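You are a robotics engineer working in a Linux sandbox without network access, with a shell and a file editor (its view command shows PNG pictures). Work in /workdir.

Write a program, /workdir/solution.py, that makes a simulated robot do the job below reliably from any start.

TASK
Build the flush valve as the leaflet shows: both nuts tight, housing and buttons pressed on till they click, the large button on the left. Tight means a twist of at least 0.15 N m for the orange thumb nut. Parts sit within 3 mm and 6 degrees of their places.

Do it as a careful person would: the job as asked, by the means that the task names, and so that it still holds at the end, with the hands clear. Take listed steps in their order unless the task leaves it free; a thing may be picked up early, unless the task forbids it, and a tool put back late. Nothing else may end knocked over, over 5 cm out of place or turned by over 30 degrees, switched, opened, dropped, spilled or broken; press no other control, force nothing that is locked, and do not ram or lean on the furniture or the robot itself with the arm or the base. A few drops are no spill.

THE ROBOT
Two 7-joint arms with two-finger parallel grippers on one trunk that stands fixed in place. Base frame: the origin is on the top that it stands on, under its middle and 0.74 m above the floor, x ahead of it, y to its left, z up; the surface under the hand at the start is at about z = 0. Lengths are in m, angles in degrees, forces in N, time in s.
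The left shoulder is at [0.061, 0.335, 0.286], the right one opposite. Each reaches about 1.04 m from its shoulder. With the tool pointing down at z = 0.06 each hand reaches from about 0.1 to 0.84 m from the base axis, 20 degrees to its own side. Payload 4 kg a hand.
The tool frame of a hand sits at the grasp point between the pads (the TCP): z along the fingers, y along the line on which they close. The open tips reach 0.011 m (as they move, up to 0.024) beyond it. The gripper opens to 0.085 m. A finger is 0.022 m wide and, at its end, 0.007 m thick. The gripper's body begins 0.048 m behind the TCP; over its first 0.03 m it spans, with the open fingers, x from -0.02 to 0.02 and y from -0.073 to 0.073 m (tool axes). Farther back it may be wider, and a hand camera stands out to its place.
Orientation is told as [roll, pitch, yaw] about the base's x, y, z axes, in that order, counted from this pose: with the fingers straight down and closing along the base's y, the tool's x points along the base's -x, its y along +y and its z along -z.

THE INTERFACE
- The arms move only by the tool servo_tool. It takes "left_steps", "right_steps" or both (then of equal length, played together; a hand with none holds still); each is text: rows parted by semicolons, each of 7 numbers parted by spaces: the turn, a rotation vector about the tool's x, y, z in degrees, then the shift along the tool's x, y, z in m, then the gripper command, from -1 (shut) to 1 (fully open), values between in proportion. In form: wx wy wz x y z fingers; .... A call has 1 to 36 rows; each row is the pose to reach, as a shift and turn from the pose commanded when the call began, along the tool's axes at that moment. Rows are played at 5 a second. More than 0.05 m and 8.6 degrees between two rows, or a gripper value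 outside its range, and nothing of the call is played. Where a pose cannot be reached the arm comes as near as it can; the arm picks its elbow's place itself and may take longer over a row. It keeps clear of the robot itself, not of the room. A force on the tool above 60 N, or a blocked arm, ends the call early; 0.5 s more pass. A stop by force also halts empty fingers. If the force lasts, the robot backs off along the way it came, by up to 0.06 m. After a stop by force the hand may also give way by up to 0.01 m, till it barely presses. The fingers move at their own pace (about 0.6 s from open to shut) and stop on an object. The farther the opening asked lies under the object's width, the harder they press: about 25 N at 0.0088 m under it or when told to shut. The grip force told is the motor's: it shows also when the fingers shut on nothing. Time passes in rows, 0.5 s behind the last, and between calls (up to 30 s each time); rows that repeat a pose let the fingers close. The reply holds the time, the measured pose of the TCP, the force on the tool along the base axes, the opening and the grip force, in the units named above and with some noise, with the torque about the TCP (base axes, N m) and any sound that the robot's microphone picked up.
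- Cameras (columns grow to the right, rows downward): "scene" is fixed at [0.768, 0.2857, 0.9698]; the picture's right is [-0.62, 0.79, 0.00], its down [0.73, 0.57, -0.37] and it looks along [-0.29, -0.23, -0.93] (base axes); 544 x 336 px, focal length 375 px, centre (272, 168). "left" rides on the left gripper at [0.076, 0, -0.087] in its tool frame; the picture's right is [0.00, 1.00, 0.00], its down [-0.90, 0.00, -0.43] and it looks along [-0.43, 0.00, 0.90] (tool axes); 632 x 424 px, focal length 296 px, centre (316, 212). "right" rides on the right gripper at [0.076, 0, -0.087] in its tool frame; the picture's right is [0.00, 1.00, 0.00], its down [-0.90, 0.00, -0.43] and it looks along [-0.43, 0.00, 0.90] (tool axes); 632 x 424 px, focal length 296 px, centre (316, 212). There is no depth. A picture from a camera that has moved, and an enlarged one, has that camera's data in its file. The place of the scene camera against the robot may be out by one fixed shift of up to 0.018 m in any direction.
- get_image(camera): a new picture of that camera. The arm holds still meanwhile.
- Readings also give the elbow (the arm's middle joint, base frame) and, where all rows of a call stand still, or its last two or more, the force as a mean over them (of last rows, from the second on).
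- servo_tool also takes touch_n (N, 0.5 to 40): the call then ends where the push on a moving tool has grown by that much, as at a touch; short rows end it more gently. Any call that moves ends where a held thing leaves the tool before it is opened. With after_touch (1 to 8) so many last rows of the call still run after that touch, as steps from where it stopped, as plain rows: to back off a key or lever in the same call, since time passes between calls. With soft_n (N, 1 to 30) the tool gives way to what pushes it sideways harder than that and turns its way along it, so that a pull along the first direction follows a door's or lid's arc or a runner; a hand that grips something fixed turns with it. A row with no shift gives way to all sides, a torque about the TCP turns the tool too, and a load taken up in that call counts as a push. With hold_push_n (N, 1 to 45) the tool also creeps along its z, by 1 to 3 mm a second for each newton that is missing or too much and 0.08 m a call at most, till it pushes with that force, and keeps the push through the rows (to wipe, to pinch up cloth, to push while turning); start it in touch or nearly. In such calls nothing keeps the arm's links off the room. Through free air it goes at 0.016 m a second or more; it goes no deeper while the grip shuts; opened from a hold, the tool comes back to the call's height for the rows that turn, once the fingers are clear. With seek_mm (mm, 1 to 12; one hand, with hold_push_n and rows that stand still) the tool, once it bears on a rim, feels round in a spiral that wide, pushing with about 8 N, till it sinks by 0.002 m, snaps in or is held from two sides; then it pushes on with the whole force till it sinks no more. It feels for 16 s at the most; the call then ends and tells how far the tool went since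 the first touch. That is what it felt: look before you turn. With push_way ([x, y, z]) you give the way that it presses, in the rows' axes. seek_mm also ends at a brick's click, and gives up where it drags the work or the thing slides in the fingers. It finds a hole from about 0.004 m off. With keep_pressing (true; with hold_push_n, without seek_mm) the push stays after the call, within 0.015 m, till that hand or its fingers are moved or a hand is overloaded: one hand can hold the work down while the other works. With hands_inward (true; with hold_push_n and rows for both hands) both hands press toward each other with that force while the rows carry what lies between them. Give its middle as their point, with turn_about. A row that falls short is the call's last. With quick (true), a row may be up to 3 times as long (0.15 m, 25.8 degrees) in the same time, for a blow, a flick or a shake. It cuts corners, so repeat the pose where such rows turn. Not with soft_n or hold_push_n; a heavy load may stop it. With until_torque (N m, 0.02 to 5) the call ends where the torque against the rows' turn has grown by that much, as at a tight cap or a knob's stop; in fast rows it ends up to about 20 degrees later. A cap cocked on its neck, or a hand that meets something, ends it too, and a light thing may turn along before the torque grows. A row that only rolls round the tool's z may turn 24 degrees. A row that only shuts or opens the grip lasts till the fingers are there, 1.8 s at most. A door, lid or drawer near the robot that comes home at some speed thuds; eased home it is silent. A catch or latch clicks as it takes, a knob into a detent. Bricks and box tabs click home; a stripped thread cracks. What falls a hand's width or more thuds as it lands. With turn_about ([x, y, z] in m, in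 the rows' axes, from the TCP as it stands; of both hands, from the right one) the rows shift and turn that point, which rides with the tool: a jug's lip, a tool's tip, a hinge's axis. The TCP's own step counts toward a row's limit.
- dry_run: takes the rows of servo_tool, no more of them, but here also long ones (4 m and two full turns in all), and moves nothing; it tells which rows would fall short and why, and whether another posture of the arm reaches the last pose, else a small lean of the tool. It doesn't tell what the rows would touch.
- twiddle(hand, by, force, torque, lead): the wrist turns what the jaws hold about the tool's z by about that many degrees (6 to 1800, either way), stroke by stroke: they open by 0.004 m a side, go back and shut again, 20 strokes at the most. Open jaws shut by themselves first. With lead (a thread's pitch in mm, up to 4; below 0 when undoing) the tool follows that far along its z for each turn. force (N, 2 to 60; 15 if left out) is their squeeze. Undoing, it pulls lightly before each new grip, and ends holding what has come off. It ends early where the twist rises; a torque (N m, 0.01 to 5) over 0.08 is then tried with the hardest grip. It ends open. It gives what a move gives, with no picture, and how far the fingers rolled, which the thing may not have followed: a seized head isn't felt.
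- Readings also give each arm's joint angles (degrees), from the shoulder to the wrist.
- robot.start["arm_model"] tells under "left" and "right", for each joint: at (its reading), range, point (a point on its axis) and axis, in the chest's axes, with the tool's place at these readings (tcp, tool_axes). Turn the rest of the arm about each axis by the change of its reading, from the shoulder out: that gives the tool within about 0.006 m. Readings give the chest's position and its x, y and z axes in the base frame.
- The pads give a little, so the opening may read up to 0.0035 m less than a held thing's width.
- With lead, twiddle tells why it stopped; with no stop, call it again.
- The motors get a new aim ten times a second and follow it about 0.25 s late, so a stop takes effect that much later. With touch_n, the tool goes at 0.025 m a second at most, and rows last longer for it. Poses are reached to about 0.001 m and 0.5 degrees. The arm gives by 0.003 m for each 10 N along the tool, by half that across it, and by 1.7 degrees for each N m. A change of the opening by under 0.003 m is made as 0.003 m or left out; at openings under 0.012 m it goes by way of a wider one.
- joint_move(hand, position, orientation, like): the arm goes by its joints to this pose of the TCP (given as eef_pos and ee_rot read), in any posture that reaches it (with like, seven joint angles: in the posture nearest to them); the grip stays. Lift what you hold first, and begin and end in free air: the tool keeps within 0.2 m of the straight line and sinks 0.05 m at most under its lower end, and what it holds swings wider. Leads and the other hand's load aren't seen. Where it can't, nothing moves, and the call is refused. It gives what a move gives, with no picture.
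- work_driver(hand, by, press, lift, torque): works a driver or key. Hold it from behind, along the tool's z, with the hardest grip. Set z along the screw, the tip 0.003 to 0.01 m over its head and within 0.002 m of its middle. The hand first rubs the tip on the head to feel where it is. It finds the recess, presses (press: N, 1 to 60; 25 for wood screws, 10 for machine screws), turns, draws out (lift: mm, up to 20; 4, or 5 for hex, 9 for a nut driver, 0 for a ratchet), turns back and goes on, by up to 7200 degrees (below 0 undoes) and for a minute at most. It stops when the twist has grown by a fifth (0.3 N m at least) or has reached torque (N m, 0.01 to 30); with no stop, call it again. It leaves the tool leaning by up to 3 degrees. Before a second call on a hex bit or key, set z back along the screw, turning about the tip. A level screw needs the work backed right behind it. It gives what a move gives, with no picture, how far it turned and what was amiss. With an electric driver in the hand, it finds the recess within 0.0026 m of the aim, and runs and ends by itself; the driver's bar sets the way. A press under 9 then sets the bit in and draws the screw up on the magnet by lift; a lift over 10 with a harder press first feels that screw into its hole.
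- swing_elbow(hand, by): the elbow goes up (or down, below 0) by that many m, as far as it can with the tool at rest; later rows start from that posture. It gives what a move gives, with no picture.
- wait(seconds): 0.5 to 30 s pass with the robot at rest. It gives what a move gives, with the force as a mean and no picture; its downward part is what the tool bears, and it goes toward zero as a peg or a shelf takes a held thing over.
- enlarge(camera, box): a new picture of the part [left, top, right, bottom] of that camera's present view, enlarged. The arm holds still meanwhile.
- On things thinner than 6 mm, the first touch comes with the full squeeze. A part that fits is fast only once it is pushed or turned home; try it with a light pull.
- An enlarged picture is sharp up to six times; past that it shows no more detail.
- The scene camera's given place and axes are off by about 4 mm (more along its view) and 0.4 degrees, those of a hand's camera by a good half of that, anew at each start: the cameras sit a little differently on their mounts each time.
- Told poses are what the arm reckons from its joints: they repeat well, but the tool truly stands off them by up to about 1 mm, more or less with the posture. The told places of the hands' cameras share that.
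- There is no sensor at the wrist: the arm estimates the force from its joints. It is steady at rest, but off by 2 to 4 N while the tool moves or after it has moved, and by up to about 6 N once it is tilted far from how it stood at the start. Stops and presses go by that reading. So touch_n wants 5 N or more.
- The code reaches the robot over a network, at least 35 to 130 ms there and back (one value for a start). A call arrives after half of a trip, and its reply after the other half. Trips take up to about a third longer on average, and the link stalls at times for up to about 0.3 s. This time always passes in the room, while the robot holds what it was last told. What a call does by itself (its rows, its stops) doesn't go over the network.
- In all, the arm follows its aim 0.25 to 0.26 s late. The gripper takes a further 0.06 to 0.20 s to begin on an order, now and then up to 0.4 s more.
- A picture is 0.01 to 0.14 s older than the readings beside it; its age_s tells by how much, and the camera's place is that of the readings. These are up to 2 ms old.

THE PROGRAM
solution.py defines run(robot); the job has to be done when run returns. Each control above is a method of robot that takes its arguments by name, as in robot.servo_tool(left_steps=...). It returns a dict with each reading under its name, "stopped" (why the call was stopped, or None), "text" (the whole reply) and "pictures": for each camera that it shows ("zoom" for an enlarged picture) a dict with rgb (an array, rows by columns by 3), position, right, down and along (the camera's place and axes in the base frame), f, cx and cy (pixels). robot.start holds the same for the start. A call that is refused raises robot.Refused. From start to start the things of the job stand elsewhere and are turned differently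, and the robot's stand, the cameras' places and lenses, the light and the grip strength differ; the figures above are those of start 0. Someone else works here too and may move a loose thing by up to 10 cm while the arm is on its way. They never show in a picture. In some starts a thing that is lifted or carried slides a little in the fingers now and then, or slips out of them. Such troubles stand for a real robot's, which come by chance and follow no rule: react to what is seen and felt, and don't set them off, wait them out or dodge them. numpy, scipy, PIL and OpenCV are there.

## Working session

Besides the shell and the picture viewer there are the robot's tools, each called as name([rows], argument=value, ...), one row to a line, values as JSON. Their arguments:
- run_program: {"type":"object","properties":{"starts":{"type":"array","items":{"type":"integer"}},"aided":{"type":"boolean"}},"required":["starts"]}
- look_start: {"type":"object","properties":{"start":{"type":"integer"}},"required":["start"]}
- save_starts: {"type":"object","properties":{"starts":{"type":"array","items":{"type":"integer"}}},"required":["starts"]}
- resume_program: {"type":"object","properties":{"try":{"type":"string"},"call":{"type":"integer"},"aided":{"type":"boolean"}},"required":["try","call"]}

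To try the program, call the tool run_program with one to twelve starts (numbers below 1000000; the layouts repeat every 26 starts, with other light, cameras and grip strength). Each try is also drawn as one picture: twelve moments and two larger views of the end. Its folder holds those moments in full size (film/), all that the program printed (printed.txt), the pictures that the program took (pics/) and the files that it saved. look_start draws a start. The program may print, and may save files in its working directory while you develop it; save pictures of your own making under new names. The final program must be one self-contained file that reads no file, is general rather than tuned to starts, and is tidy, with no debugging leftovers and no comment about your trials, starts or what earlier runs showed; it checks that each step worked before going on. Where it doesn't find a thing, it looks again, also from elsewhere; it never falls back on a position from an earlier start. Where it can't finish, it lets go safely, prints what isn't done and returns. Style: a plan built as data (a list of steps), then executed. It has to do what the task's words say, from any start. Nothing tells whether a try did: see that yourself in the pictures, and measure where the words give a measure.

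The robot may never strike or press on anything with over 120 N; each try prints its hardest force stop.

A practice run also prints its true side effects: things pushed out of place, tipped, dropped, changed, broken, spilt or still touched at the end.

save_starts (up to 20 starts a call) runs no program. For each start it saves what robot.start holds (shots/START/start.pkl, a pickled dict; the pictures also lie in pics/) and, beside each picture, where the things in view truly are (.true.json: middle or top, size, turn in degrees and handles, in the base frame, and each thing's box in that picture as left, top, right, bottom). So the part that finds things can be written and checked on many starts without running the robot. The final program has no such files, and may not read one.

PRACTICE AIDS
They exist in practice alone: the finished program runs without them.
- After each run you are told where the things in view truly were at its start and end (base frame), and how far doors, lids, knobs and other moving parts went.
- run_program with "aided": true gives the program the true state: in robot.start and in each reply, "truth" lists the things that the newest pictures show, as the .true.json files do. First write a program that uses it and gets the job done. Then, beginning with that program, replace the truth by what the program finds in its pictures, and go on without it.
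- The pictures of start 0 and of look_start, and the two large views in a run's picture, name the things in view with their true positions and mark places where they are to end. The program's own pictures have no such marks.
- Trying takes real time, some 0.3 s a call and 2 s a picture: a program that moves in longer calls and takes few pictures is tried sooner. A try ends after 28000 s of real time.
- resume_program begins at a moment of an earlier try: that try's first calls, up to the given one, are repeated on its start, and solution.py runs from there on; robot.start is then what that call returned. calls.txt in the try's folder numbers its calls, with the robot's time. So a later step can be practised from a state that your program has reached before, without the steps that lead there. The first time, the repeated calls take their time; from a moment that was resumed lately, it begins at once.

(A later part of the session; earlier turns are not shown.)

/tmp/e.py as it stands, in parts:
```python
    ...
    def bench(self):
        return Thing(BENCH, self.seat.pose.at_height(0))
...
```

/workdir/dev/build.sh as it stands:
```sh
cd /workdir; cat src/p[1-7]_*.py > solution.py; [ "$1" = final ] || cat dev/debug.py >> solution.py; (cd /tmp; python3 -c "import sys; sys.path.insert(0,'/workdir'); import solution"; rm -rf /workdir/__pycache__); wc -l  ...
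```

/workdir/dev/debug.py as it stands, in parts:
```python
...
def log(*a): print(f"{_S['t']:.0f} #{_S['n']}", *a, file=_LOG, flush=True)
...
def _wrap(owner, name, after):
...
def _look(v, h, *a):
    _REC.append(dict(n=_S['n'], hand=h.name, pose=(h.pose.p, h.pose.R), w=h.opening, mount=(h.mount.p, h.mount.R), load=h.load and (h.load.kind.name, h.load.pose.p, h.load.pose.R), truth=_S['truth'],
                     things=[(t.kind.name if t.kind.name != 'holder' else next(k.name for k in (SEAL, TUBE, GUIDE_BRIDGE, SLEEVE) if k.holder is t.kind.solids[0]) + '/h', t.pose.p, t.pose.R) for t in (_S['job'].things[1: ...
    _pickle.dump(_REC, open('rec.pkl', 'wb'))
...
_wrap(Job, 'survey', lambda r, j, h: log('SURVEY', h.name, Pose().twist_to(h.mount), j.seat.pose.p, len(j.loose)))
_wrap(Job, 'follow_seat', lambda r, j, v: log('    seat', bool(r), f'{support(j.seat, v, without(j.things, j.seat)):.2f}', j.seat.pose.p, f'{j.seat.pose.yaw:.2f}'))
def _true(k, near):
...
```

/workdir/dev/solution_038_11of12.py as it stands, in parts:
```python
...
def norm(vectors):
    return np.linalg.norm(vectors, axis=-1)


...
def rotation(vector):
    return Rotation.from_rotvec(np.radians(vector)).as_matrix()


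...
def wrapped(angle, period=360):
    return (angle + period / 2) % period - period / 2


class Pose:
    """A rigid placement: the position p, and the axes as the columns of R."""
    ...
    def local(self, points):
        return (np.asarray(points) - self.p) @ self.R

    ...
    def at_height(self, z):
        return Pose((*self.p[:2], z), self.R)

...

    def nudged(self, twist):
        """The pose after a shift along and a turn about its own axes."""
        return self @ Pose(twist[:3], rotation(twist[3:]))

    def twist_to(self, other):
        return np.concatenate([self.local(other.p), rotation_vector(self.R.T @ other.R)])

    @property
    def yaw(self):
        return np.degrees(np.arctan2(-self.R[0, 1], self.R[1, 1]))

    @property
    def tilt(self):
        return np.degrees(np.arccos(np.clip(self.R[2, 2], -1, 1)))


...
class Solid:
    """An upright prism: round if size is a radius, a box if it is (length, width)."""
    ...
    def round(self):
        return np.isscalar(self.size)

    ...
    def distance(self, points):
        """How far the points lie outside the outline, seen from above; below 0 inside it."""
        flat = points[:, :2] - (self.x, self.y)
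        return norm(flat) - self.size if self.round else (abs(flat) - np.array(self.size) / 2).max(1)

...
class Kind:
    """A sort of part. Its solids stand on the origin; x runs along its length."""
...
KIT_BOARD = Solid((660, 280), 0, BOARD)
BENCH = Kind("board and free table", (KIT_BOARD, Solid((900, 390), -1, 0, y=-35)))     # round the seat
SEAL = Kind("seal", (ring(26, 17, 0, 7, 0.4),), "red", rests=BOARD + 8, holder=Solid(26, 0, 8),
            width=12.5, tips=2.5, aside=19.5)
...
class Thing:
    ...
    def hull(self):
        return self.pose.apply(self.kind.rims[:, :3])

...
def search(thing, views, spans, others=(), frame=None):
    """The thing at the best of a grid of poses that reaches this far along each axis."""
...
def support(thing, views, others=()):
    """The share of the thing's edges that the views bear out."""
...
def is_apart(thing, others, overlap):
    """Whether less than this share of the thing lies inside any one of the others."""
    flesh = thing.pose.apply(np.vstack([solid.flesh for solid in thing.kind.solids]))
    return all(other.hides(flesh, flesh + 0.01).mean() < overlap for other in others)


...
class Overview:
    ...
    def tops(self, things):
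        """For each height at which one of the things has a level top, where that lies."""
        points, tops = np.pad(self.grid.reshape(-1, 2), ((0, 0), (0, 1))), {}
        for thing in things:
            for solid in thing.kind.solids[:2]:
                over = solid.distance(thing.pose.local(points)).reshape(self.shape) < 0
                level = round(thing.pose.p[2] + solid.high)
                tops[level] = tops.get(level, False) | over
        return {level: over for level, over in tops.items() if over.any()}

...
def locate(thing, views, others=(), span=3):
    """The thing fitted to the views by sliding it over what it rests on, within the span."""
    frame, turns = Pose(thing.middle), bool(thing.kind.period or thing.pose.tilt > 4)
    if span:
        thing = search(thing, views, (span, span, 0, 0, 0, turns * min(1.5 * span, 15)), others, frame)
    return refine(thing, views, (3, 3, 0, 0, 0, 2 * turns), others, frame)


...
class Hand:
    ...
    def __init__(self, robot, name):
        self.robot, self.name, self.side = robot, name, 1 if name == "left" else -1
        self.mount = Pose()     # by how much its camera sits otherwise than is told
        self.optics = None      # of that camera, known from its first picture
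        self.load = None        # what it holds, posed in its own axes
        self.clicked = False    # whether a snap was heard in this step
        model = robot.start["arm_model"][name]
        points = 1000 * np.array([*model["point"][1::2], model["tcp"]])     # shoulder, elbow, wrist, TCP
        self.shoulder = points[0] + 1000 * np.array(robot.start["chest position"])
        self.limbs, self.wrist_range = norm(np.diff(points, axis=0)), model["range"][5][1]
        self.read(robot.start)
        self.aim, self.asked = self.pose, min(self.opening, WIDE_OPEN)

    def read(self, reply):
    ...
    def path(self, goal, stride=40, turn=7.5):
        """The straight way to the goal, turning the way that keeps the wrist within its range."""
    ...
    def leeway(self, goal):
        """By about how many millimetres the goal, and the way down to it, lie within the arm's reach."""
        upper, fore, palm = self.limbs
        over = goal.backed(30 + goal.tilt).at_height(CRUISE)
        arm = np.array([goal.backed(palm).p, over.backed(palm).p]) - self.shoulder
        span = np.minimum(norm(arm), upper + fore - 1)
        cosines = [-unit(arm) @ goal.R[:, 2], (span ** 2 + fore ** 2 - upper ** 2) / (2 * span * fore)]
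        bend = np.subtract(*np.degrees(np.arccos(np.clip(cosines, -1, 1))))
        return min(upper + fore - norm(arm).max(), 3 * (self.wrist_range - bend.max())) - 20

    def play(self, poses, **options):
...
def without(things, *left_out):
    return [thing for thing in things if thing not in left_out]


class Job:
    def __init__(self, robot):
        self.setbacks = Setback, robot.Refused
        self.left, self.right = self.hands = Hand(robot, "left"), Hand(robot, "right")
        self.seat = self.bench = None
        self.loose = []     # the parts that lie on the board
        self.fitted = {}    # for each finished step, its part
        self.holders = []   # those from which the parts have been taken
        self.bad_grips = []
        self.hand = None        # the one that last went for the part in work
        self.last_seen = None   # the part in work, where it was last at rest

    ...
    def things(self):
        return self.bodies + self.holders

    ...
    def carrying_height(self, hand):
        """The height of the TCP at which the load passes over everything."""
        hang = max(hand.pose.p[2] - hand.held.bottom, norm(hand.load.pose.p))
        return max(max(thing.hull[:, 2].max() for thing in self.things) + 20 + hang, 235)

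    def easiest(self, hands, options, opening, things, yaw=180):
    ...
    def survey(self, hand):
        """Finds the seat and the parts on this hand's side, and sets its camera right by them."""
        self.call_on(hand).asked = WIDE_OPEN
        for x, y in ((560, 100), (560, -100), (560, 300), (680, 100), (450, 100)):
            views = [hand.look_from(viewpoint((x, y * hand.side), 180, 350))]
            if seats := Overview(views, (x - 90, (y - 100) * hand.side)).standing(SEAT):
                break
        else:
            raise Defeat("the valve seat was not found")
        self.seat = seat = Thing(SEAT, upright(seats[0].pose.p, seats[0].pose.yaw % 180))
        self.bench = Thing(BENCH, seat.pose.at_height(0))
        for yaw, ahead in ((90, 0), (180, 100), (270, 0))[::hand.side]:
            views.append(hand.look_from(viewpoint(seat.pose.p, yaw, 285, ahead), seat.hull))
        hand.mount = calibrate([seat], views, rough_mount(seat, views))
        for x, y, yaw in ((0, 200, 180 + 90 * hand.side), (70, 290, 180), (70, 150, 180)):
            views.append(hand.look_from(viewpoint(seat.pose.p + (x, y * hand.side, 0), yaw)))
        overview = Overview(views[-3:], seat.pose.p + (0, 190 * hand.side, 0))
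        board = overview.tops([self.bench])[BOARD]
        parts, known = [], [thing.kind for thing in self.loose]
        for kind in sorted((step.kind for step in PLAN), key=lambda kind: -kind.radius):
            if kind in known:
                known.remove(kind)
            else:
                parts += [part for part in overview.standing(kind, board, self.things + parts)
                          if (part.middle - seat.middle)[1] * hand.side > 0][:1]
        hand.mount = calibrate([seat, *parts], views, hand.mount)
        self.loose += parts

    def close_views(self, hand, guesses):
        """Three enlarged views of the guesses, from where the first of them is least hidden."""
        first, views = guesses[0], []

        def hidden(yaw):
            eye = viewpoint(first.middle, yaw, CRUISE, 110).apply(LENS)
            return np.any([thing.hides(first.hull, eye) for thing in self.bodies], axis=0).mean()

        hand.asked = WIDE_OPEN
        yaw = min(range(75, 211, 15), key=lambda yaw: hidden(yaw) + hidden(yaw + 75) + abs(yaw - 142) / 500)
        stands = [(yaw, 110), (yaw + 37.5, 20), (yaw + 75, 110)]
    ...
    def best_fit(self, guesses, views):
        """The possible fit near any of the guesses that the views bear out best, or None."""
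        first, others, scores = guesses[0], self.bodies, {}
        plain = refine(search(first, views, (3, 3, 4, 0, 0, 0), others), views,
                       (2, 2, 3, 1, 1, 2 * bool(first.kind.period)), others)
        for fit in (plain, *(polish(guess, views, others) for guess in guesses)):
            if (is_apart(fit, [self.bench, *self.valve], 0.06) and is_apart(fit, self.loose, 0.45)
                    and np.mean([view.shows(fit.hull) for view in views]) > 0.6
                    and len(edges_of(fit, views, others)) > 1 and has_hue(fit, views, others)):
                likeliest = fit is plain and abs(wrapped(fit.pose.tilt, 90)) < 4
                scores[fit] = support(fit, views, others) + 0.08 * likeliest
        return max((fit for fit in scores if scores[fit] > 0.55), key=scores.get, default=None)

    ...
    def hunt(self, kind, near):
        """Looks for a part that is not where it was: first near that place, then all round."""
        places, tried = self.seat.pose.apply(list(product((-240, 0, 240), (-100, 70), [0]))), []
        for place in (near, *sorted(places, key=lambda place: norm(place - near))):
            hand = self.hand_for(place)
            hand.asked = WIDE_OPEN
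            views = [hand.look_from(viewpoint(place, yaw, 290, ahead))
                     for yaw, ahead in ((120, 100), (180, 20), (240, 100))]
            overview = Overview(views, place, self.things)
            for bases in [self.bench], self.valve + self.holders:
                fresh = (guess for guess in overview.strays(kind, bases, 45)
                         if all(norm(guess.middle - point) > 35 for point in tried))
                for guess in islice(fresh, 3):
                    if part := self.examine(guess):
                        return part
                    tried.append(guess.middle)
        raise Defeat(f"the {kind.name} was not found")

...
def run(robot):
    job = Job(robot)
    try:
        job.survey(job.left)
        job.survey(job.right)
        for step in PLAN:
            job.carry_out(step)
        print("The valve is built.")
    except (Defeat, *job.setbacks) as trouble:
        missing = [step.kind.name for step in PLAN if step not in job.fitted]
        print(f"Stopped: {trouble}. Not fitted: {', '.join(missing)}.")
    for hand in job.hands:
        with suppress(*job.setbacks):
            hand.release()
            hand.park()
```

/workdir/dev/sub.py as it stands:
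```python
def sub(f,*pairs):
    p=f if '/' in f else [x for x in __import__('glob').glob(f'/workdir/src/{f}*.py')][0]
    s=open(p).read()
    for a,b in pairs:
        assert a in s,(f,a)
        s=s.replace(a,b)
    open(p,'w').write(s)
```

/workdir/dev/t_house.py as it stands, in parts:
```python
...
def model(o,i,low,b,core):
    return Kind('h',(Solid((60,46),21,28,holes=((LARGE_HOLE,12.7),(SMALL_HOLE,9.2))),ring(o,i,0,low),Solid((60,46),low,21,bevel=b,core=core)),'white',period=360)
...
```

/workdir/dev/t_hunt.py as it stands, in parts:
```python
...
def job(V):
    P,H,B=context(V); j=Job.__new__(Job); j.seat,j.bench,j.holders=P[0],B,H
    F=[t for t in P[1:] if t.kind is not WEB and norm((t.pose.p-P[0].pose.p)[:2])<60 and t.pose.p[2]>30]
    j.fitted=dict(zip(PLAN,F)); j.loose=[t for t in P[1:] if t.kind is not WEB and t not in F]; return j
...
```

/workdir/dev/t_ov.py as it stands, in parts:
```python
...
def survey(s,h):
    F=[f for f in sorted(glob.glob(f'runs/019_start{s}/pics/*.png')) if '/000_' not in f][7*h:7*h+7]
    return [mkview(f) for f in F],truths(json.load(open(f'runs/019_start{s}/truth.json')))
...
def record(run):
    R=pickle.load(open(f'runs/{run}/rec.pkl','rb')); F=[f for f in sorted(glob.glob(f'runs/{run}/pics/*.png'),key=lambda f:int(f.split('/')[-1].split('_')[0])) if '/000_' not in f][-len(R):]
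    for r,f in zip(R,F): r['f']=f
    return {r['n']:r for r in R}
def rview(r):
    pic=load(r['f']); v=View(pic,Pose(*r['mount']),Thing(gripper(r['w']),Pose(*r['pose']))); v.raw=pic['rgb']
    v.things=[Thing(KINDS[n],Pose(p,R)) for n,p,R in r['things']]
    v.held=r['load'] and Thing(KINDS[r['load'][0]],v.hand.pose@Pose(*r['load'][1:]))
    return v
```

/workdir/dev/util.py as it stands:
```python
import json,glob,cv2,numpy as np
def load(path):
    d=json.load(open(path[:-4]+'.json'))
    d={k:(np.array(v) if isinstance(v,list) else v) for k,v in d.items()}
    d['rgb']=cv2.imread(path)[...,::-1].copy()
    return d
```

```bash
cd /workdir && cat dev/t_ov.py | head -50; cat > dev/t_leaf.py <<'E'
exec(open('dev/t_hunt.py').read().rsplit("if __name__",1)[0])
CARD = Kind("leaflet", (Solid((420, 328), -1, 0),))
for run in sys.argv[1:]:
    R=record(run); ns=sorted(R); t0=time.time()
    V=[rview(R[n]) for n in ns[:14]]; seat=V[6].things[0]
    for v in V[:7]: v.pose=v.told@Pose(*R[ns[15]]['mount']) if R[ns[15]]['hand']=='left' else v.pose
    U=[u for n in ns[:14] for u in R[n]['truth'] if 'leaflet' in u['name']]
    out=[]
    for W in (V[:7],V[7:14],V[4:7],V[11:14]):
        frame=seat.pose.at_height(133)@Pose((0,280,0)); c=Thing(CARD,frame@Pose(R=rotation([54,0,0])))
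        c=search(c,W,(130,45,0,0,0,9),[seat],frame)
        c=locate(c,W,[seat],6)
        e=c.pose.p-1e3*np.array(U[0]['centre'])
        out.append(f"{e[:2].round()} {wrapped(c.pose.yaw-U[0]['yaw'],180):.1f} s{support(c,W,[seat]):.2f}")
    print(run,f'{time.time()-t0:.1f}s',' | '.join(out),flush=True)
E
OMP_NUM_THREADS=1 python3 dev/t_leaf.py 028_start6{4,5,6,7,8,9} 035_start10{2,3,4,5}
```

```text
import sys,glob,pickle,time; sys.path[:0]=['dev','.']
from util import load
for f in ('p1_geometry','p2_kit','p3_vision','p4_find'): exec(open(f'src/{f}.py').read())
np.set_printoptions(precision=2,suppress=True,linewidth=170)
def handpose(pic):
    ax=np.column_stack([pic[k] for k in('right','down','along')]); c,s=0.9023,0.4311
    cam=np.array([[0,1,0],[c,0,s],[s,0,-c]]).T
    R=Rotation.from_matrix(ax@cam.T).as_matrix(); return Pose(np.array(pic['position'])*1000-R@LENS,R)
def mkview(f,mount=Pose(),w=85):
    pic=load(f); v=View(pic,mount,Thing(gripper(w),handpose(pic))); v.raw=pic['rgb']; return v
def draw(v,things,others=(),sc=1):
    im=cv2.resize(v.raw[...,::-1],None,fx=sc,fy=sc,interpolation=cv2.INTER_CUBIC)
    for t in things:
        e=Edges(t,v,[o for o in (*things,*others) if o is not t])
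        if not e.count: continue
        off,cl=e.match(0.5); ok=(cl>.5)&(abs(off)<np.hypot(.7,.5*e.scale))
        for p,o in zip(v.project(e.points),ok): cv2.circle(im,tuple(np.round(((p+.5)*sc-.5)*16).astype(int)),18,(0,255,0) if o else (255,0,255),-1,cv2.LINE_AA,4)
    return im
def mont(ims,cols,path='/tmp/a.png',sc=1):
    ims=list(ims)
    while len(ims)%cols: ims.append(ims[0]*0)
    cv2.imwrite(path,cv2.resize(np.vstack([np.hstack(ims[i:i+cols]) for i in range(0,len(ims),cols)]),None,fx=sc,fy=sc,interpolation=cv2.INTER_AREA))
import json
NAMES={'valve seat':SEAT,'seal':SEAL,'overflow':TUBE,'blue':BLUE_FLOAT,'green':GREEN_FLOAT,'yellow':GUIDE_BRIDGE,'black top':TOP_BRIDGE,'sleeve':SLEEVE,'nut':NUT,'housing':HOUSING,'large chrome':LARGE_BUTTON,'small chrome':SMALL_BUTTON}
def truths(T):
    return [Thing(k,upright((t['centre'][0]*1e3,t['centre'][1]*1e3,t['foot_top_z'][0]*1e3),t['yaw'])) for t in T for n,k in NAMES.items() if n in t['name']]
def survey(s,h):
    F=[f for f in sorted(glob.glob(f'runs/019_start{s}/pics/*.png')) if '/000_' not in f][7*h:7*h+7]
    return [mkview(f) for f in F],truths(json.load(open(f'runs/019_start{s}/truth.json')))
KINDS={k.name:k for k in NAMES.values()}
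KINDS[WEB.name]=WEB
KINDS.update({k.name+'/h':Kind('holder',(k.holder,)) for k in list(KINDS.values()) if k.holder})
def record(run):
    R=pickle.load(open(f'runs/{run}/rec.pkl','rb')); F=[f for f in sorted(glob.glob(f'runs/{run}/pics/*.png'),key=lambda f:int(f.split('/')[-1].split('_')[0])) if '/000_' not in f][-len(R):]
    for r,f in zip(R,F): r['f']=f
    return {r['n']:r for r in R}
def rview(r):
    pic=load(r['f']); v=View(pic,Pose(*r['mount']),Thing(gripper(r['w']),Pose(*r['pose']))); v.raw=pic['rgb']
    v.things=[Thing(KINDS[n],Pose(p,R)) for n,p,R in r['things']]
    v.held=r['load'] and Thing(KINDS[r['load'][0]],v.hand.pose@Pose(*r['load'][1:]))
    return v
028_start64 1.5s [2. 1.] 0.5 s0.41 | [-3. -1.] 0.4 s0.45 | [-2.  1.] 0.5 s0.61 | [-4. -1.] 0.8 s0.60
028_start65 1.4s [-2.  0.] 0.5 s0.39 | [-5. -2.] -0.1 s0.50 | [-4.  2.] -0.3 s0.63 | [-4. -2.] 0.1 s0.53
028_start66 1.3s [  -8. -109.] -1.0 s0.53 | [-2.  1.] -0.2 s0.53 | [  -9. -109.] -0.8 s0.57 | [-2.  2.] -0.3 s0.49
028_start67 1.4s [-3.  1.] 0.1 s0.53 | [-4.  0.] -0.1 s0.52 | [-3.  2.] -0.3 s0.64 | [-3. -0.] 0.3 s0.48
028_start68 1.3s [ -4. -11.] -0.1 s0.47 | [-4. -0.] -0.2 s0.67 | [ -4. -12.] -0.4 s0.65 | [-3. -0.] -0.2 s0.72
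028_start69 1.3s [-4.  3.] -0.3 s0.55 | [-6. 10.] 0.3 s0.45 | [-4.  2.] -0.0 s0.64 | [-6. 11.] -0.4 s0.34
035_start102 1.4s [-2.  0.] 0.7 s0.55 | [-4.  8.] 0.2 s0.33 | [-1. -0.] 1.0 s0.53 | [-1. 10.] 0.7 s0.46
035_start103 1.3s [-4.  0.] 0.1 s0.74 | [-7.  3.] -0.0 s0.41 | [   4. -111.] 0.1 s0.52 | [-3.  3.] 0.0 s0.63
035_start104 1.3s [-3. -2.] -0.5 s0.46 | [-3. -6.] -0.3 s0.59 | [-4. -2.] -0.5 s0.53 | [-1. -5.] 0.4 s0.46
035_start105 1.3s [-4. -2.] -0.4 s0.57 | [-3. -2.] -0.1 s0.55 | [-3. -1.] -0.6 s0.69 | [-3. -0.] -0.2 s0.46
```

```bash
cd /workdir && cat > dev/t_leaf.py <<'E'
exec(open('dev/t_hunt.py').read().rsplit("if __name__",1)[0])
CARD = Kind("leaflet", (Solid((420, 328), -1, 0),))
PAN = Kind("leaflet", tuple(Solid((105, 328), -1, 0,x) for x in (-157.5,-52.5,52.5,157.5)))
for run in sys.argv[1:]:
    R=record(run); ns=sorted(R); t0=time.time()
    V=[rview(R[n]) for n in ns[:14]]; seat=V[6].things[0]
    U=[u for n in ns[:14] for u in R[n]['truth'] if 'leaflet' in u['name']]
    out=[]
    for K,W in ((CARD,V),(CARD,V[4:7]+V[11:14]),(PAN,V),(PAN,V[4:7]+V[11:14])):
        frame=seat.pose.at_height(133)@Pose((0,280,0)); c=Thing(K,frame@Pose(R=rotation([54,0,0])))
        c=search(c,W,(130,45,0,0,0,9),[seat],frame)
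        c=locate(c,W,[seat],6)
        e=c.pose.p-1e3*np.array(U[0]['centre'])
        out.append(f"{e[:2].round()} {wrapped(c.pose.yaw-U[0]['yaw'],180):.1f} s{support(c,W,[seat]):.2f}")
    print(run,f'{time.time()-t0:.1f}s',' | '.join(out),flush=True)
E
(OMP_NUM_THREADS=1 python3 dev/t_leaf.py 028_start6{4,5,6,7,8,9} 028_start7{0,1,2,3,4,5} 030_start8{6,7,8,9} > /tmp/a.txt &  OMP_NUM_THREADS=1 python3 dev/t_leaf.py 035_start10{2,3,4,5,6,7,8,9} 032_start9{4,5,6,7,8,9} >/tmp/b.txt; wait); cat /tmp/a.txt /tmp/b.txt
```

```text
028_start64 4.4s [-1. -1.] 1.3 s0.38 | [-2.  1.] 0.4 s0.47 | [-3.  4.] -0.1 s0.38 | [-2.  4.] 0.4 s0.45
028_start65 4.3s [-2. -2.] 0.5 s0.36 | [-4. -2.] -0.2 s0.51 | [-2. -1.] 0.3 s0.35 | [-2. -2.] 0.7 s0.38
028_start66 3.7s [-2.  2.] -0.4 s0.55 | [-2.  2.] -0.4 s0.54 | [-1.  0.] -0.3 s0.41 | [-2. -0.] 0.1 s0.49
028_start67 3.6s [-3.  1.] 0.2 s0.46 | [-3.  0.] -0.1 s0.49 | [-3.  0.] 0.2 s0.45 | [-3. -3.] -0.1 s0.51
028_start68 3.4s [-4. -2.] -0.2 s0.48 | [-3. -1.] -0.4 s0.64 | [-2.  3.] 0.0 s0.40 | [-3.  4.] -0.4 s0.61
028_start69 3.6s [-4.  1.] 0.1 s0.46 | [-4.  2.] 0.1 s0.50 | [-3.  3.] -0.2 s0.41 | [-2. -1.] 1.2 s0.44
028_start70 3.5s [-4. -1.] 0.3 s0.55 | [-4.  0.] 0.3 s0.63 | [-4. -1.] 0.3 s0.49 | [-2. -2.] 1.1 s0.41
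028_start71 3.2s [-4. -1.] -0.3 s0.44 | [-4. -1.] -0.3 s0.46 | [-3. -2.] 0.0 s0.37 | [-4. -2.] -0.3 s0.45
028_start72 3.4s [-4. -0.] -0.0 s0.43 | [-3. -1.] 0.1 s0.50 | [-0. -0.] 0.4 s0.26 | [-3. -1.] 0.0 s0.44
028_start73 3.2s [-4.  1.] -0.1 s0.46 | [-4.  1.] 0.1 s0.48 | [-3. -2.] 0.4 s0.40 | [-3. -7.] 0.1 s0.56
028_start74 3.2s [-5. -0.] -0.0 s0.47 | [-5. -0.] -0.0 s0.49 | [-5.  0.] -0.2 s0.45 | [-6. -0.] -0.3 s0.49
028_start75 3.6s [-0. -2.] 1.3 s0.40 | [ 0. -1.] 1.1 s0.44 | [0. 2.] -0.4 s0.31 | [3. 2.] 0.2 s0.39
030_start86 3.6s [-1. -1.] -0.5 s0.38 | [-0. -2.] 0.5 s0.45 | [-1. -2.] -0.4 s0.38 | [-2.  7.] -0.4 s0.43
030_start87 3.2s [-3. -2.] -0.5 s0.51 | [-3. -2.] -0.7 s0.56 | [ -1. -12.] 0.3 s0.41 | [ -3. -10.] -0.8 s0.43
030_start88 3.3s [-4. -2.] 0.0 s0.47 | [-4. -2.] -0.1 s0.58 | [-3.  0.] -0.5 s0.38 | [-4. -2.] -0.1 s0.52
030_start89 3.3s [-1.  1.] 0.6 s0.48 | [-3.  2.] 0.1 s0.54 | [-1. -5.] 0.6 s0.45 | [-1. -1.] 0.9 s0.44
035_start102 4.3s [-2. -0.] 0.8 s0.42 | [-1. -1.] 1.0 s0.42 | [-2. -1.] 0.9 s0.37 | [-1.  4.] 1.0 s0.41
035_start103 4.1s [-5.  3.] -0.2 s0.46 | [-4.  2.] 0.2 s0.58 | [-2. -1.] 0.9 s0.46 | [-3. -1.] 0.7 s0.46
035_start104 3.5s [-2. -3.] 0.4 s0.38 | [-2. -3.] 0.5 s0.40 | [-4.  0.] -0.5 s0.50 | [-3.  0.] -0.4 s0.57
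035_start105 3.6s [-3. -2.] -0.2 s0.55 | [-3. -1.] -0.3 s0.61 | [-3. -1.] -0.3 s0.50 | [-4. -3.] -0.4 s0.58
035_start106 3.6s [-1.  1.] 0.1 s0.38 | [-2.  0.] 0.4 s0.43 | [-1.  1.] 0.0 s0.31 | [-1.  0.] 0.7 s0.33
035_start107 3.6s [-1. -3.] 1.0 s0.44 | [-1. -3.] 1.0 s0.47 | [ 0. -2.] 0.7 s0.38 | [-1. -3.] 1.0 s0.40
035_start108 3.1s [-3. -1.] 0.1 s0.43 | [-3. -1.] 0.2 s0.51 | [-5.  1.] -0.8 s0.37 | [-4. -1.] 0.1 s0.39
035_start109 3.1s [-3.  1.] -0.1 s0.52 | [-3.  1.] -0.0 s0.62 | [-2.  1.] -0.1 s0.46 | [-3.  1.] -0.0 s0.51
032_start94 3.4s [-3.  1.] -0.5 s0.46 | [-3. -0.] -0.3 s0.61 | [-1. -0.] -0.2 s0.29 | [-3.  1.] -0.4 s0.55
032_start95 3.1s [-4.  2.] 0.3 s0.45 | [-4.  2.] 0.4 s0.52 | [-3.  2.] -0.0 s0.37 | [-3. -1.] 0.4 s0.55
032_start96 3.3s [-4. -1.] 0.1 s0.60 | [-4. -1.] 0.1 s0.64 | [-4. -1.] 0.2 s0.59 | [-5. -1.] 0.1 s0.55
032_start97 3.4s [-4.  0.] -0.1 s0.44 | [-4. -1.] 0.1 s0.50 | [-6.  1.] -0.9 s0.42 | [-5.  0.] -0.1 s0.49
032_start98 3.6s [-3. -0.] 0.2 s0.45 | [-3. -1.] 0.2 s0.54 | [-3. -0.] 0.2 s0.41 | [-1. -2.] 1.1 s0.40
032_start99 3.6s [-4.  2.] -0.1 s0.47 | [-3.  2.] 0.1 s0.55 | [-3. -0.] 0.1 s0.39 | [-2. -0.] 1.0 s0.40
```

```bash
cd /workdir && python3 - <<'E'
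import sys; sys.path.insert(0,'/workdir/dev')
from sub import sub
sub('p2',('''BENCH = Kind("board and free table", (KIT_BOARD, Solid((900, 390), -1, 0, y=-35)))     # round the seat
''','''BENCH = Kind("board and table", (KIT_BOARD, Solid((1200, 520), -1, 0, y=50)))      # round the seat
LEAFLET = Kind("leaflet", (Solid((420, 328), -1, 0),))
LEAFLET_SLANT = 54
EASEL = Kind("leaflet's stand", tuple(Solid((420, 41), -20, 2, y=y) for y in np.arange(-3.5, 4) * 41))
'''))
sub('p4',('''        for thing in things:
            for solid in thing.kind.solids[:2]:
                over = solid.distance(thing.pose.local(points)).reshape(self.shape) < 0
                level = round(thing.pose.p[2] + solid.high)
                tops[level] = tops.get(level, False) | over
''','''        for thing in (thing for thing in things if thing.pose.tilt < 5):
            for solid in thing.kind.solids[:2]:
                over = solid.distance(thing.pose.local(points)).reshape(self.shape) < 0
                level = round(thing.pose.p[2] + solid.high)
                tops[level] = tops.get(level, False) | over
'''))
sub('p5',('''        self.limbs, self.wrist_range = norm(np.diff(points, axis=0)), model["range"][5][1]
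''','''        self.limbs = norm(np.diff(points, axis=0))
        self.elbow_range, self.wrist_range = model["range"][3][1], model["range"][5][1]
'''),('''        return min(upper + fore - norm(arm).max(), 3 * (self.wrist_range - bend.max())) - 20
''','''        folded = np.sqrt(upper ** 2 + fore ** 2 + 2 * upper * fore * np.cos(np.radians(self.elbow_range)))
        return min(upper + fore - norm(arm).max(), norm(arm).min() - folded,
                   3 * (self.wrist_range - bend.max())) - 20
'''))
sub('p7',('''        self.seat = self.bench = None
''','''        self.seat = self.bench = self.easel = None
'''),('''    @property
    def bodies(self):
        return [self.bench, *self.valve, *self.loose]
''','''    @property
    def fixtures(self):
        return [*filter(None, (self.bench, self.easel)), *self.valve]

    @property
    def bodies(self):
        return self.fixtures + self.loose
'''),('''        return max(max(thing.hull[:, 2].max() for thing in self.things) + 20 + hang, 235)
''','''        return max(max(thing.hull[:, 2].max() for thing in self.valve + self.loose) + 20 + hang, 235)
'''),('''        """Finds the seat and the parts on this hand's side, and sets its camera right by them."""
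''','''        """Finds the seat and the parts on this side, sets the camera right by them, returns the wide views."""
'''),('''        self.loose += parts

''','''        self.loose += parts
        return views[-3:]

    def find_leaflet(self, views):
        """Notes where the leaflet leans behind the board, to keep clear of it and of its pictures."""
        behind = self.bench.pose @ Pose((0, KIT_BOARD.size[1], 133))
        guess = Thing(LEAFLET, behind @ Pose(R=rotation([LEAFLET_SLANT, 0, 0])))
        leaflet = locate(search(guess, views, (130, 45, 0, 0, 0, 9), self.things, behind), views, self.things, 6)
        if support(leaflet, views, self.things) > 0.3:
            self.easel = Thing(EASEL, leaflet.pose)

'''),('''is_apart(fit, [self.bench, *self.valve], 0.06)''','''is_apart(fit, self.fixtures, 0.06)'''),
('''list(product((-240, 0, 240), (-100, 70), [0]))), []''','''list(product((-375, -125, 125, 375), (-100, 70), [0]))), []'''),
('''        job.survey(job.left)
        job.survey(job.right)
''','''        job.find_leaflet(job.survey(job.left) + job.survey(job.right))
'''))
sub('/workdir/dev/debug.py',('''for t in (_S['job'].things[1:] if _S['job'].seat else [])]))''','''for t in (without(_S['job'].things[1:], _S['job'].easel) if _S['job'].seat else [])], easel=_S['job'].easel and (_S['job'].easel.pose.p, _S['job'].easel.pose.R)))'''),
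("_wrap(Job, 'follow_seat'","_wrap(Job, 'find_leaflet', lambda r, j, v: log('LEAFLET', j.easel and (j.easel.pose.p, j.easel.pose.yaw)))\n_wrap(Job, 'follow_seat'"))
sub('/workdir/dev/t_hunt.py',("j.seat,j.bench,j.holders=P[0],B,H","j.seat,j.bench,j.holders=P[0],B,H; j.easel=V[0].easel"))
sub('/workdir/dev/t_ov.py',("    v.held=r['load']","    v.easel=r.get('easel') and Thing(EASEL,Pose(*r['easel']))\n    v.held=r['load']"))
E
sh dev/build.sh
```

```text
1578 solution.py
```

run_program(starts=[110,119], aided=true)

```text
start 110: the program ran to its end; ended at 1040 s after 574 calls; force stops 0; side effects: none; picture: runs/039_start110/film.png
truly, at the start (base frame, m): red valve seal middle [0.545, -0.18, 0.022], turned 90.0 degrees; grey overflow tube middle [0.375, -0.18, 0.085], turned 90.0 degrees; large blue float middle [0.46, -0.18, 0.025], turned 90.0 degrees; small green float middle [0.55, 0.105, 0.022], turned 90.0 degrees; yellow guide bridge middle [0.505, -0.297, 0.022], turned 180.0 degrees; black top bridge middle [0.505, 0.24, 0.03], turned 180.0 degrees; white spacer sleeve middle [0.375, -0.26, 0.04], turned 90.0 degrees; white spacer sleeve middle [0.375, -0.325, 0.04], turned 90.0 degrees; orange thumb nut middle [0.475, 0.1, 0.018], turned 90.0 degrees; orange thumb nut middle [0.475, 0.162, 0.018], turned 90.0 degrees; white button housing middle [0.38, 0.115, 0.024], turned 90.0 degrees; large chrome button middle [0.375, 0.193, 0.021], turned 90.0 degrees; small chrome button middle [0.375, 0.251, 0.021], turned 90.0 degrees; valve seat middle [0.46, -0.035, 0.099], turned 90.0 degrees; flush valve kit board middle [0.46, -0.035, 0.012], turned 90.0 degrees; valve leaflet middle [0.174, 0.035, 0.133], turned 90.0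 degrees
truly, at the end (base frame, m): red valve seal middle [0.46, -0.034, 0.054], turned 30.0 degrees; grey overflow tube middle [0.461, -0.035, 0.114], turned 45.0 degrees; large blue float middle [0.461, -0.035, 0.076], turned 90.0 degrees; small green float middle [0.461, -0.035, 0.118], turned 38.0 degrees; yellow guide bridge middle [0.461, -0.035, 0.102], turned 90.0 degrees; black top bridge middle [0.461, -0.035, 0.178], turned 90.0 degrees; white spacer sleeve middle [0.461, -0.092, 0.136], turned 123.0 degrees; white spacer sleeve middle [0.461, 0.021, 0.136], turned 150.0 degrees; orange thumb nut middle [0.461, 0.021, 0.182], turned -132.0 degrees; orange thumb nut middle [0.46, -0.091, 0.182], turned -101.0 degrees; white button housing middle [0.461, -0.035, 0.188], turned 89.0 degrees; large chrome button middle [0.461, -0.048, 0.206], turned 90.0 degrees; small chrome button middle [0.461, -0.019, 0.206], turned -180.0 degrees; orange towel middle [0.258, 0.419, 0.023], its own corners [[0.282, 0.464, 0.003], [0.149, 0.535, 0.011], [0.145, 0.469, 0.025], [0.395, 0.408, 0.003]], 26% lying open; teal work t-shirt middle [0.239, -0.494, 0.046], its own corners (two of the hem, then the upper outer ends) [[0.196, -0.592, 0.002], [0.214, -0.56, 0.001], [0.279, -0.59, 0.031], [0.264, -0.59, 0.004]], the middle of its top edge [0.261, -0.435, 0.079], 12% lying open; bathroom cleaner spray middle [0.387, -0.772, 0.25], turned -8.0 degrees
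The valve is built.

start 119: the program ran to its end; ended at 1275 s after 705 calls; force stops 0; side effects: none; picture: runs/039_start119/film.png
truly, at the start (base frame, m): red valve seal middle [0.545, -0.18, 0.022], turned 90.0 degrees; grey overflow tube middle [0.375, -0.18, 0.085], turned 90.0 degrees; large blue float middle [0.46, -0.18, 0.025], turned 90.0 degrees; small green float middle [0.55, 0.105, 0.022], turned 90.0 degrees; yellow guide bridge middle [0.505, -0.297, 0.022], turned 180.0 degrees; black top bridge middle [0.505, 0.24, 0.03], turned 180.0 degrees; white spacer sleeve middle [0.375, -0.26, 0.04], turned 90.0 degrees; white spacer sleeve middle [0.375, -0.325, 0.04], turned 90.0 degrees; orange thumb nut middle [0.475, 0.1, 0.018], turned 90.0 degrees; orange thumb nut middle [0.475, 0.162, 0.018], turned 90.0 degrees; white button housing middle [0.38, 0.115, 0.024], turned 90.0 degrees; large chrome button middle [0.375, 0.193, 0.021], turned 90.0 degrees; small chrome button middle [0.375, 0.251, 0.021], turned 90.0 degrees; valve seat middle [0.46, -0.035, 0.099], turned 90.0 degrees; valve leaflet middle [0.197, 0.003, 0.133], turned 87.0 degrees; flush valve kit board middle [0.46, -0.035, 0.012], turned 90.0 degrees
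truly, at the end (base frame, m): red valve seal middle [0.459, -0.035, 0.054], turned 30.0 degrees; grey overflow tube middle [0.46, -0.035, 0.114], turned 45.0 degrees; large blue float middle [0.461, -0.035, 0.076], turned 86.0 degrees; small green float middle [0.46, -0.035, 0.118], turned 143.0 degrees; yellow guide bridge middle [0.461, -0.036, 0.102], turned 90.0 degrees; black top bridge middle [0.461, -0.034, 0.178], turned -90.0 degrees; white spacer sleeve middle [0.461, -0.091, 0.136], turned 30.0 degrees; white spacer sleeve middle [0.461, 0.021, 0.136], turned -128.0 degrees; orange thumb nut middle [0.46, 0.021, 0.182], turned -133.0 degrees; orange thumb nut middle [0.46, -0.091, 0.182], turned -87.0 degrees; white button housing middle [0.461, -0.034, 0.188], turned 90.0 degrees; large chrome button middle [0.461, -0.047, 0.206], turned 90.0 degrees; small chrome button middle [0.461, -0.018, 0.206], turned 180.0 degrees; orange towel middle [0.258, 0.419, 0.023], its own corners [[0.282, 0.464, 0.003], [0.149, 0.535, 0.011], [0.145, 0.469, 0.025], [0.395, 0.408, 0.003]], 26% lying open; teal work t-shirt middle [0.239, -0.494, 0.046], its own corners (two of the hem, then the upper outer ends) [[0.196, -0.592, 0.002], [0.214, -0.56, 0.001], [0.279, -0.59, 0.031], [0.264, -0.59, 0.004]], the middle of its top edge [0.261, -0.435, 0.079], 12% lying open; bathroom cleaner spray middle [0.387, -0.772, 0.25], turned -8.0 degrees
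Trying again: the part slipped out of the fingers.
Trying again: the part slipped out of the fingers.
Trying again: the spacer sleeve has to be stood up first.
Trying again: the spacer sleeve has to be stood up first.
The valve is built.
```

```bash
cd /workdir; grep -n LEAFLET runs/039_start1*/log.txt; grep -n -B4 -A3 "slipped" runs/039_start119/log.txt | cut -c1-200 | head -50; grep -n -B3 -A1 "left the tool\|thud" runs/039_start119/all.txt | cut -c1-260; grep "chose\|LAID\|HUNTED\|examine\|grip \|load " runs/039_start119/log.txt | sed -n 12,45p | cut -c1-170
```

```text
runs/039_start110/log.txt:20:79 #47 LEAFLET (array([171.1,  35.9, 133. ]), np.float64(90.48015453853873))
runs/039_start119/log.txt:20:77 #47 LEAFLET (array([194.7,   3.2, 133. ]), np.float64(86.92344771168797))
112-325 #256     see spacer sleeve True 0.87 at [ 374.6 -325.    10. ] tilt 0.0 err [-0.4 -0.   0. ] truetilt 0
113-327 #257   grip spacer sleeve yaw -180 [ -0.1  -0.5 -60.8]
114-329 #260   load spacer sleeve moved [-0.1  0.1 -0.1] 0.0 true [-1.1  0.6 -0.1] 0 w 18.0
115-332 #262      servo_tool [ 397.8 -186.2  270. ] F [ 1.4 -0.7 -0.5] the held thing left the tool;  {'heard': 'thud'} 
116:332 #262   ! line_up Setback('the part slipped out of the fingers')
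117:332 #262   ! fit Setback('the part slipped out of the fingers')
118-342 #271     see spacer sleeve True 0.42 at [225.  -29.1   5.9] tilt 45.0 err [-115.8  172.5    9.2] truetilt 90
119-342 #271     see spacer sleeve True 0.79 at [ 379.  -232.4   18.7] tilt 90.0 err [-0.3 -0.7  0.7] truetilt 90
120-358 #280     see spacer sleeve True 0.44 at [ 376.4 -230.1    7.4] tilt 60.0 err [ 0.2 -1.   4.4] truetilt 90
--
128-385 #290      servo_tool 10 [ 372.3 -225.8   37.9] F [ 1.9 -0.6  1.1]   
129-385 #292     see spacer sleeve True 0.86 at [ 377.9 -230.1   17.8] tilt 89.3 err [-1.5  1.6  0.1] truetilt 90
130-387 #293   grip spacer sleeve yaw -53 [19.7 -0.7 -8.2]
131-389 #294      servo_tool [ 400.8 -273.7   86.7] F [2.  0.7 0.4] the held thing left the tool;   
132:389 #294   ! fit Setback('the part slipped out of the fingers')
133-407 #306     see spacer sleeve True 0.82 at [ 395.7 -199.7   18.7] tilt 90.0 err [-0.1 -0.5  0.7] truetilt 90
134-425 #315     see spacer sleeve True 0.43 at [ 440.7 -233.5    7.4] tilt 60.0 err [ 0.  -0.9  4.4] truetilt 90
135-425 #315     see spacer sleeve True 0.88 at [ 395.6 -199.7   18.7] tilt 90.0 err [-0.3 -0.5  0.7] truetilt 90
196-258 right se 0.00000 0.00000 -0.00000 -0.00000 0.00000 -0.02517 -1.00000 [ 374.1 -325.2   95.2] [   0.3    0.  -179.8] F [ 1.2  1.9 -1.2] w 18.0 J [  0.  22.  -1. 128.   1.  30.  -2.] E [ 216. -335.  677.]   
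197-259 right se -0.00000 0.00000 -0.00000 -0.00000 0.00000 -0.00000 -1.00000 [ 373.8 -325.2   94.9] [   0.3    0.  -179.8] F [ 1.2  2.  -1.2] w 18.0 J [  0.  22.  -1. 128.   1.  30.  -2.] E [ 216. -335.  676.]   
198-261 right se 0.00000 -0.00000 -0.00000 0.00000 0.00091 -0.17382 -1.00000 [ 373.7 -325.7  269.8] [   0.3    0.  -179.9] F [ 0.1  1.2 -0.8] w 17.1 J [ -0.   4.  -1. 110.   0.  66.  -1.] E [  86. -335.  706.]   
199:262 right se 0.27224 0.15662 -59.82486 0.04840 -0.27944 -0.00125 -1.00000 [ 397.8 -186.2  270. ] [   0.3   -0.3 -150. ] F [ 1.4 -0.7 -0.5] w 0.0 J [ 13.  11. -12. 101.   3.  68.   4.] E [ 140. -318.  699.] stopped in row 5 (right hand): the held thing left
200-263 right se 0.47124 -0.00000 90.00034 -0.00010 0.02410 -0.01987 1.00000 [ 409.8 -206.2  290.1] [  0.    0.2 119.8] F [ 0.7  0.4 -0.4] w 84.7 J [ 19.  10.   0.  99.   0.  71. -80.] E [ 131. -311.  700.]   
--
219-290 right se -0.00300 -0.00858 -0.03955 0.00012 0.00022 0.03121 -0.20000 [ 372.3 -225.8   37.9] [ 11.1  48.2 -44.3] F [ 1.9 -0.6  1.1] w 34.5 J [-26.  56. -21. 106. -22.  56. 159.] E [ 369. -490.  522.]   
220-291 right se -0.00000 0.00000 -0.00000 -0.00000 0.00000 -0.00000 -0.20000 [ 372.3 -225.8   37.9] [ 11.1  48.2 -44.3] F [ 1.8 -0.6  1.3] w 34.5 J [-26.  56. -21. 106. -22.  56. 159.] E [ 369. -490.  522.]   
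221-293 right se -0.00000 0.00000 -0.00000 -0.00000 0.00000 -0.00000 -1.00000 [ 372.3 -225.8   37.9] [ 11.1  48.2 -44.3] F [ 1.7 -0.5  0.8] w 16.8 J [-26.  56. -21. 106. -22.  56. 159.] E [ 369. -490.  522.]   
222:294 right se -0.00000 0.00000 0.00000 -0.00000 -0.00000 -0.07414 -1.00000 [ 400.8 -273.7   86.7] [ 11.   48.1 -44.4] F [2.  0.7 0.4] w 0.0 J [-30.  52. -20.  99. -19.  69. 156.] E [ 343. -500.  547.] stopped in row 8 (right hand): the held thing left the t
223-295 right se -0.00000 0.00000 0.00000 -0.00000 -0.00000 -0.07404 -1.00000 [ 429.2 -322.5  135.5] [ 11.   48.1 -44.4] F [ 1.1  1.  -0.7] w 0.0 J [-33.  50. -19.  89. -17.  81. 154.] E [ 325. -510.  559.]   
190 #147   load large float moved [ 0.8  0.3 -0.2] 0.8 true [ 0.7 -0.6  0.5] 0 w 53.6
207 #163   chose [ 504.  -297.6   35.2] room -110/119 yaw 180 tilt 0 lean 0 gap 15.0
226 #175   grip guide bridge yaw -180 [  0.4  -0.7 -17.7]
228 #178   load guide bridge moved [ 0.  -0.3 -0.4] 0.2 true [-0.7  0.4  0.4] 1 w 44.1
237 #186   load guide bridge moved [0.4 0.2 0.1] 0.4 true [ 0.4 -0.5  0.4] 1 w 44.1
255 #202   chose [ 374.5 -260.3   70.5] room -18/74 yaw 180 tilt 0 lean 0 gap 14.4
276 #214   grip spacer sleeve yaw 180 [ -0.2  -0.6 -61. ]
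278 #217   load spacer sleeve moved [ 0.4 -0.1  0.2] 0.0 true [-0.2  0.4  0.9] 0 w 18.0
286 #225   load spacer sleeve moved [0.9 0.1 0.6] 0.0 true [ 0.3 -0.7  1.6] 0 w 18.0
308 #245   chose [ 374.3 -325.2   70.5] room -71/66 yaw 180 tilt 0 lean 0 gap 23.1
327 #257   grip spacer sleeve yaw -180 [ -0.1  -0.5 -60.8]
329 #260   load spacer sleeve moved [-0.1  0.1 -0.1] 0.0 true [-1.1  0.6 -0.1] 0 w 18.0
358 #280   examine spacer sleeve at [ 379.  -232.5   17.8] tilt 89.3 err [-0.3 -0.8  0.1] truetilt 90 for [ 360.7 -208.7   18.7]
358 #280 HUNTED spacer sleeve at [ 379.  -232.5   17.8] tilt 89.3 err [-0.3 -0.8  0.1] truetilt 90
358 #280   chose [ 373.7 -227.7   37.7] room -241/75 yaw 308 tilt 49 lean 138 gap 1.9
387 #293   grip spacer sleeve yaw -53 [19.7 -0.7 -8.2]
425 #315   examine spacer sleeve at [ 395.5 -199.6   18.8] tilt 91.2 err [-0.4 -0.5  0.2] truetilt 90 for [ 419.9 -217.5   18.7]
425 #315 HUNTED spacer sleeve at [ 395.5 -199.6   18.8] tilt 91.2 err [-0.4 -0.5  0.2] truetilt 90
425 #315   chose [ 429.4 -224.9   36.3] room -22/126 yaw 143 tilt 1 lean 90 gap 17.8
450 #327   grip spacer sleeve yaw 143 [ 42.2   0.4 -18.5]
451 #330   load spacer sleeve moved [ 0.3 -0.2  0.1] 90.0 true [-0.7 -1.4  0.8] 90 w 16.8
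462 #335 LAID at [ 458.9 -223.6   36.5]
474 #347   examine spacer sleeve at [ 459.9 -181.    18.9] tilt 90.1 err [-1.1 -1.   0.9] truetilt 90 for [ 459.1 -211.1   18.1]
474 #347   chose [ 459.8 -233.8   36.1] room -249/141 yaw 270 tilt 48 lean 42 gap 18.8
498 #359   grip spacer sleeve yaw -90 [-22.   -0.8 -51.1]
501 #362   load spacer sleeve moved [-0.6  0.6 -1.5] 42.4 true [0.3 1.5 0.1] 91 w 16.8
517 #368 LAID at [ 459.9 -204.3   62.9]
530 #380   examine spacer sleeve at [ 461.3 -183.4    9.9] tilt 0.4 err [-0.8 -0.3 -0.1] truetilt 180 for [ 459.3 -185.5   38.9]
530 #380   chose [ 461.2 -183.3   70.5] room -2/122 yaw 135 tilt 0 lean 0 gap 22.3
556 #392   grip spacer sleeve yaw 135 [  0.4  -0.2 -61.3]
558 #395   load spacer sleeve moved [ 0.1 -0.3  0.3] 0.0 true [-0.  -1.3  0.7] 180 w 16.8
567 #403   load spacer sleeve moved [ 0.3 -0.1  0.3] 0.1 true [ 0.9 -0.7  0.3] 179 w 16.8
586 #419   chose [550.6 106.1  38.2] room 95/-6 yaw 180 tilt 0 lean 0 gap 25.9
609 #432   grip small float yaw -180 [ -0.    0.1 -28. ]
```

```bash
cd /workdir && python3 - <<'E'
import glob,re
tilted=0
for f in sorted(glob.glob('runs/0[23]*/log.txt')):
    L=open(f).read().split('\n'); chose=grip=None; out=[]
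    for l in L:
        if ' chose ' in l: chose=l
        if '  grip ' in l:
            grip=l
            m=chose and re.search(r'tilt (\d+) lean (\d+)',chose)
            if m and int(m[2])>8: tilted+=1
        if 'left the tool' in l and 'servo_tool' in l:
            m=chose and re.search(r'tilt (\d+) lean (\d+)',chose)
            out.append(f"{grip.split('grip ')[1].split(' yaw')[0] if grip else ''} t+{int(l.split()[0])-int(grip.split()[0])} {m and m.groups()} at {re.search(r'\[[^]]*\]',l)[0]}")
    if out: print(f.split('/')[1],' | '.join(out))
print(tilted)
E
```

```text
021_start48 overflow tube t+5 None at [397.9   4.3 346.8]
021_start50 top bridge t+3 None at [503.7 240.1 192.1]
022_start53 small float t+3 None at [552.2 167.7 163.7]
022_start58 guide bridge t+5 None at [ 444.2 -103.   235. ] | guide bridge t+1 None at [ 451.5 -139.7   63.3]
028_start67 spacer sleeve t+5 ('0', '0') at [ 406.3 -146.2  268.4]
028_start75 guide bridge t+5 ('0', '0') at [ 509.9 -132.5  235.4]
029_start77 guide bridge t+7 ('0', '0') at [ 517.2 -145.   234.2] | thumb nut t+11 ('49', '42') at [550.1 224.1 237.6] | thumb nut t+9 ('48', '42') at [552.4 278.2 239. ]
029_start81 spacer sleeve t+6 ('0', '0') at [ 399.5 -118.5  267.8]
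029_start83 small button t+6 ('0', '0') at [434.2  13.1 271.9]
030_start89 guide bridge t+5 ('0', '0') at [ 513.7 -177.9  234.9] | button housing t+2 ('48', '132') at [357.7  90.5  67.1]
030_start91 guide bridge t+6 ('0', '0') at [ 517.6 -141.   234. ]
030_start92 seal t+129 ('0', '0') at [ 528.  -203.6   54.5] | seal t+254 ('0', '0') at [ 549.6 -220.7   59.4]
032_start101 seal t+6 ('0', '0') at [451.2  47.2 240.2]
032_start94 small button t+1 ('49', '42') at [326.8 378.3  48.1]
032_start95 spacer sleeve t+6 ('0', '0') at [ 404.8 -195.4  268.2] | thumb nut t+42 ('42', '42') at [460.7 143.8 243.1]
032_start96 large button t+6 ('0', '0') at [380.2   2.8 256. ]
032_start99 seal t+2 ('0', '0') at [ 539.8 -198.7   70. ] | thumb nut t+5 ('0', '0') at [452.6  81.4 237.5]
035_start103 top bridge t+100 ('25', '0') at [533.7 204.4  47.5]
035_start107 seal t+46 ('42', '42') at [ 569.3 -178.3   55.1]
035_start109 seal t+6 ('0', '0') at [416.1   2.1 241.4] | seal t+9 ('38', '0') at [446.6 -48.5 255.2]
039_start119 spacer sleeve t+5 ('0', '0') at [ 397.8 -186.2  270. ] | spacer sleeve t+2 ('49', '138') at [ 400.8 -273.7   86.7]
112
```

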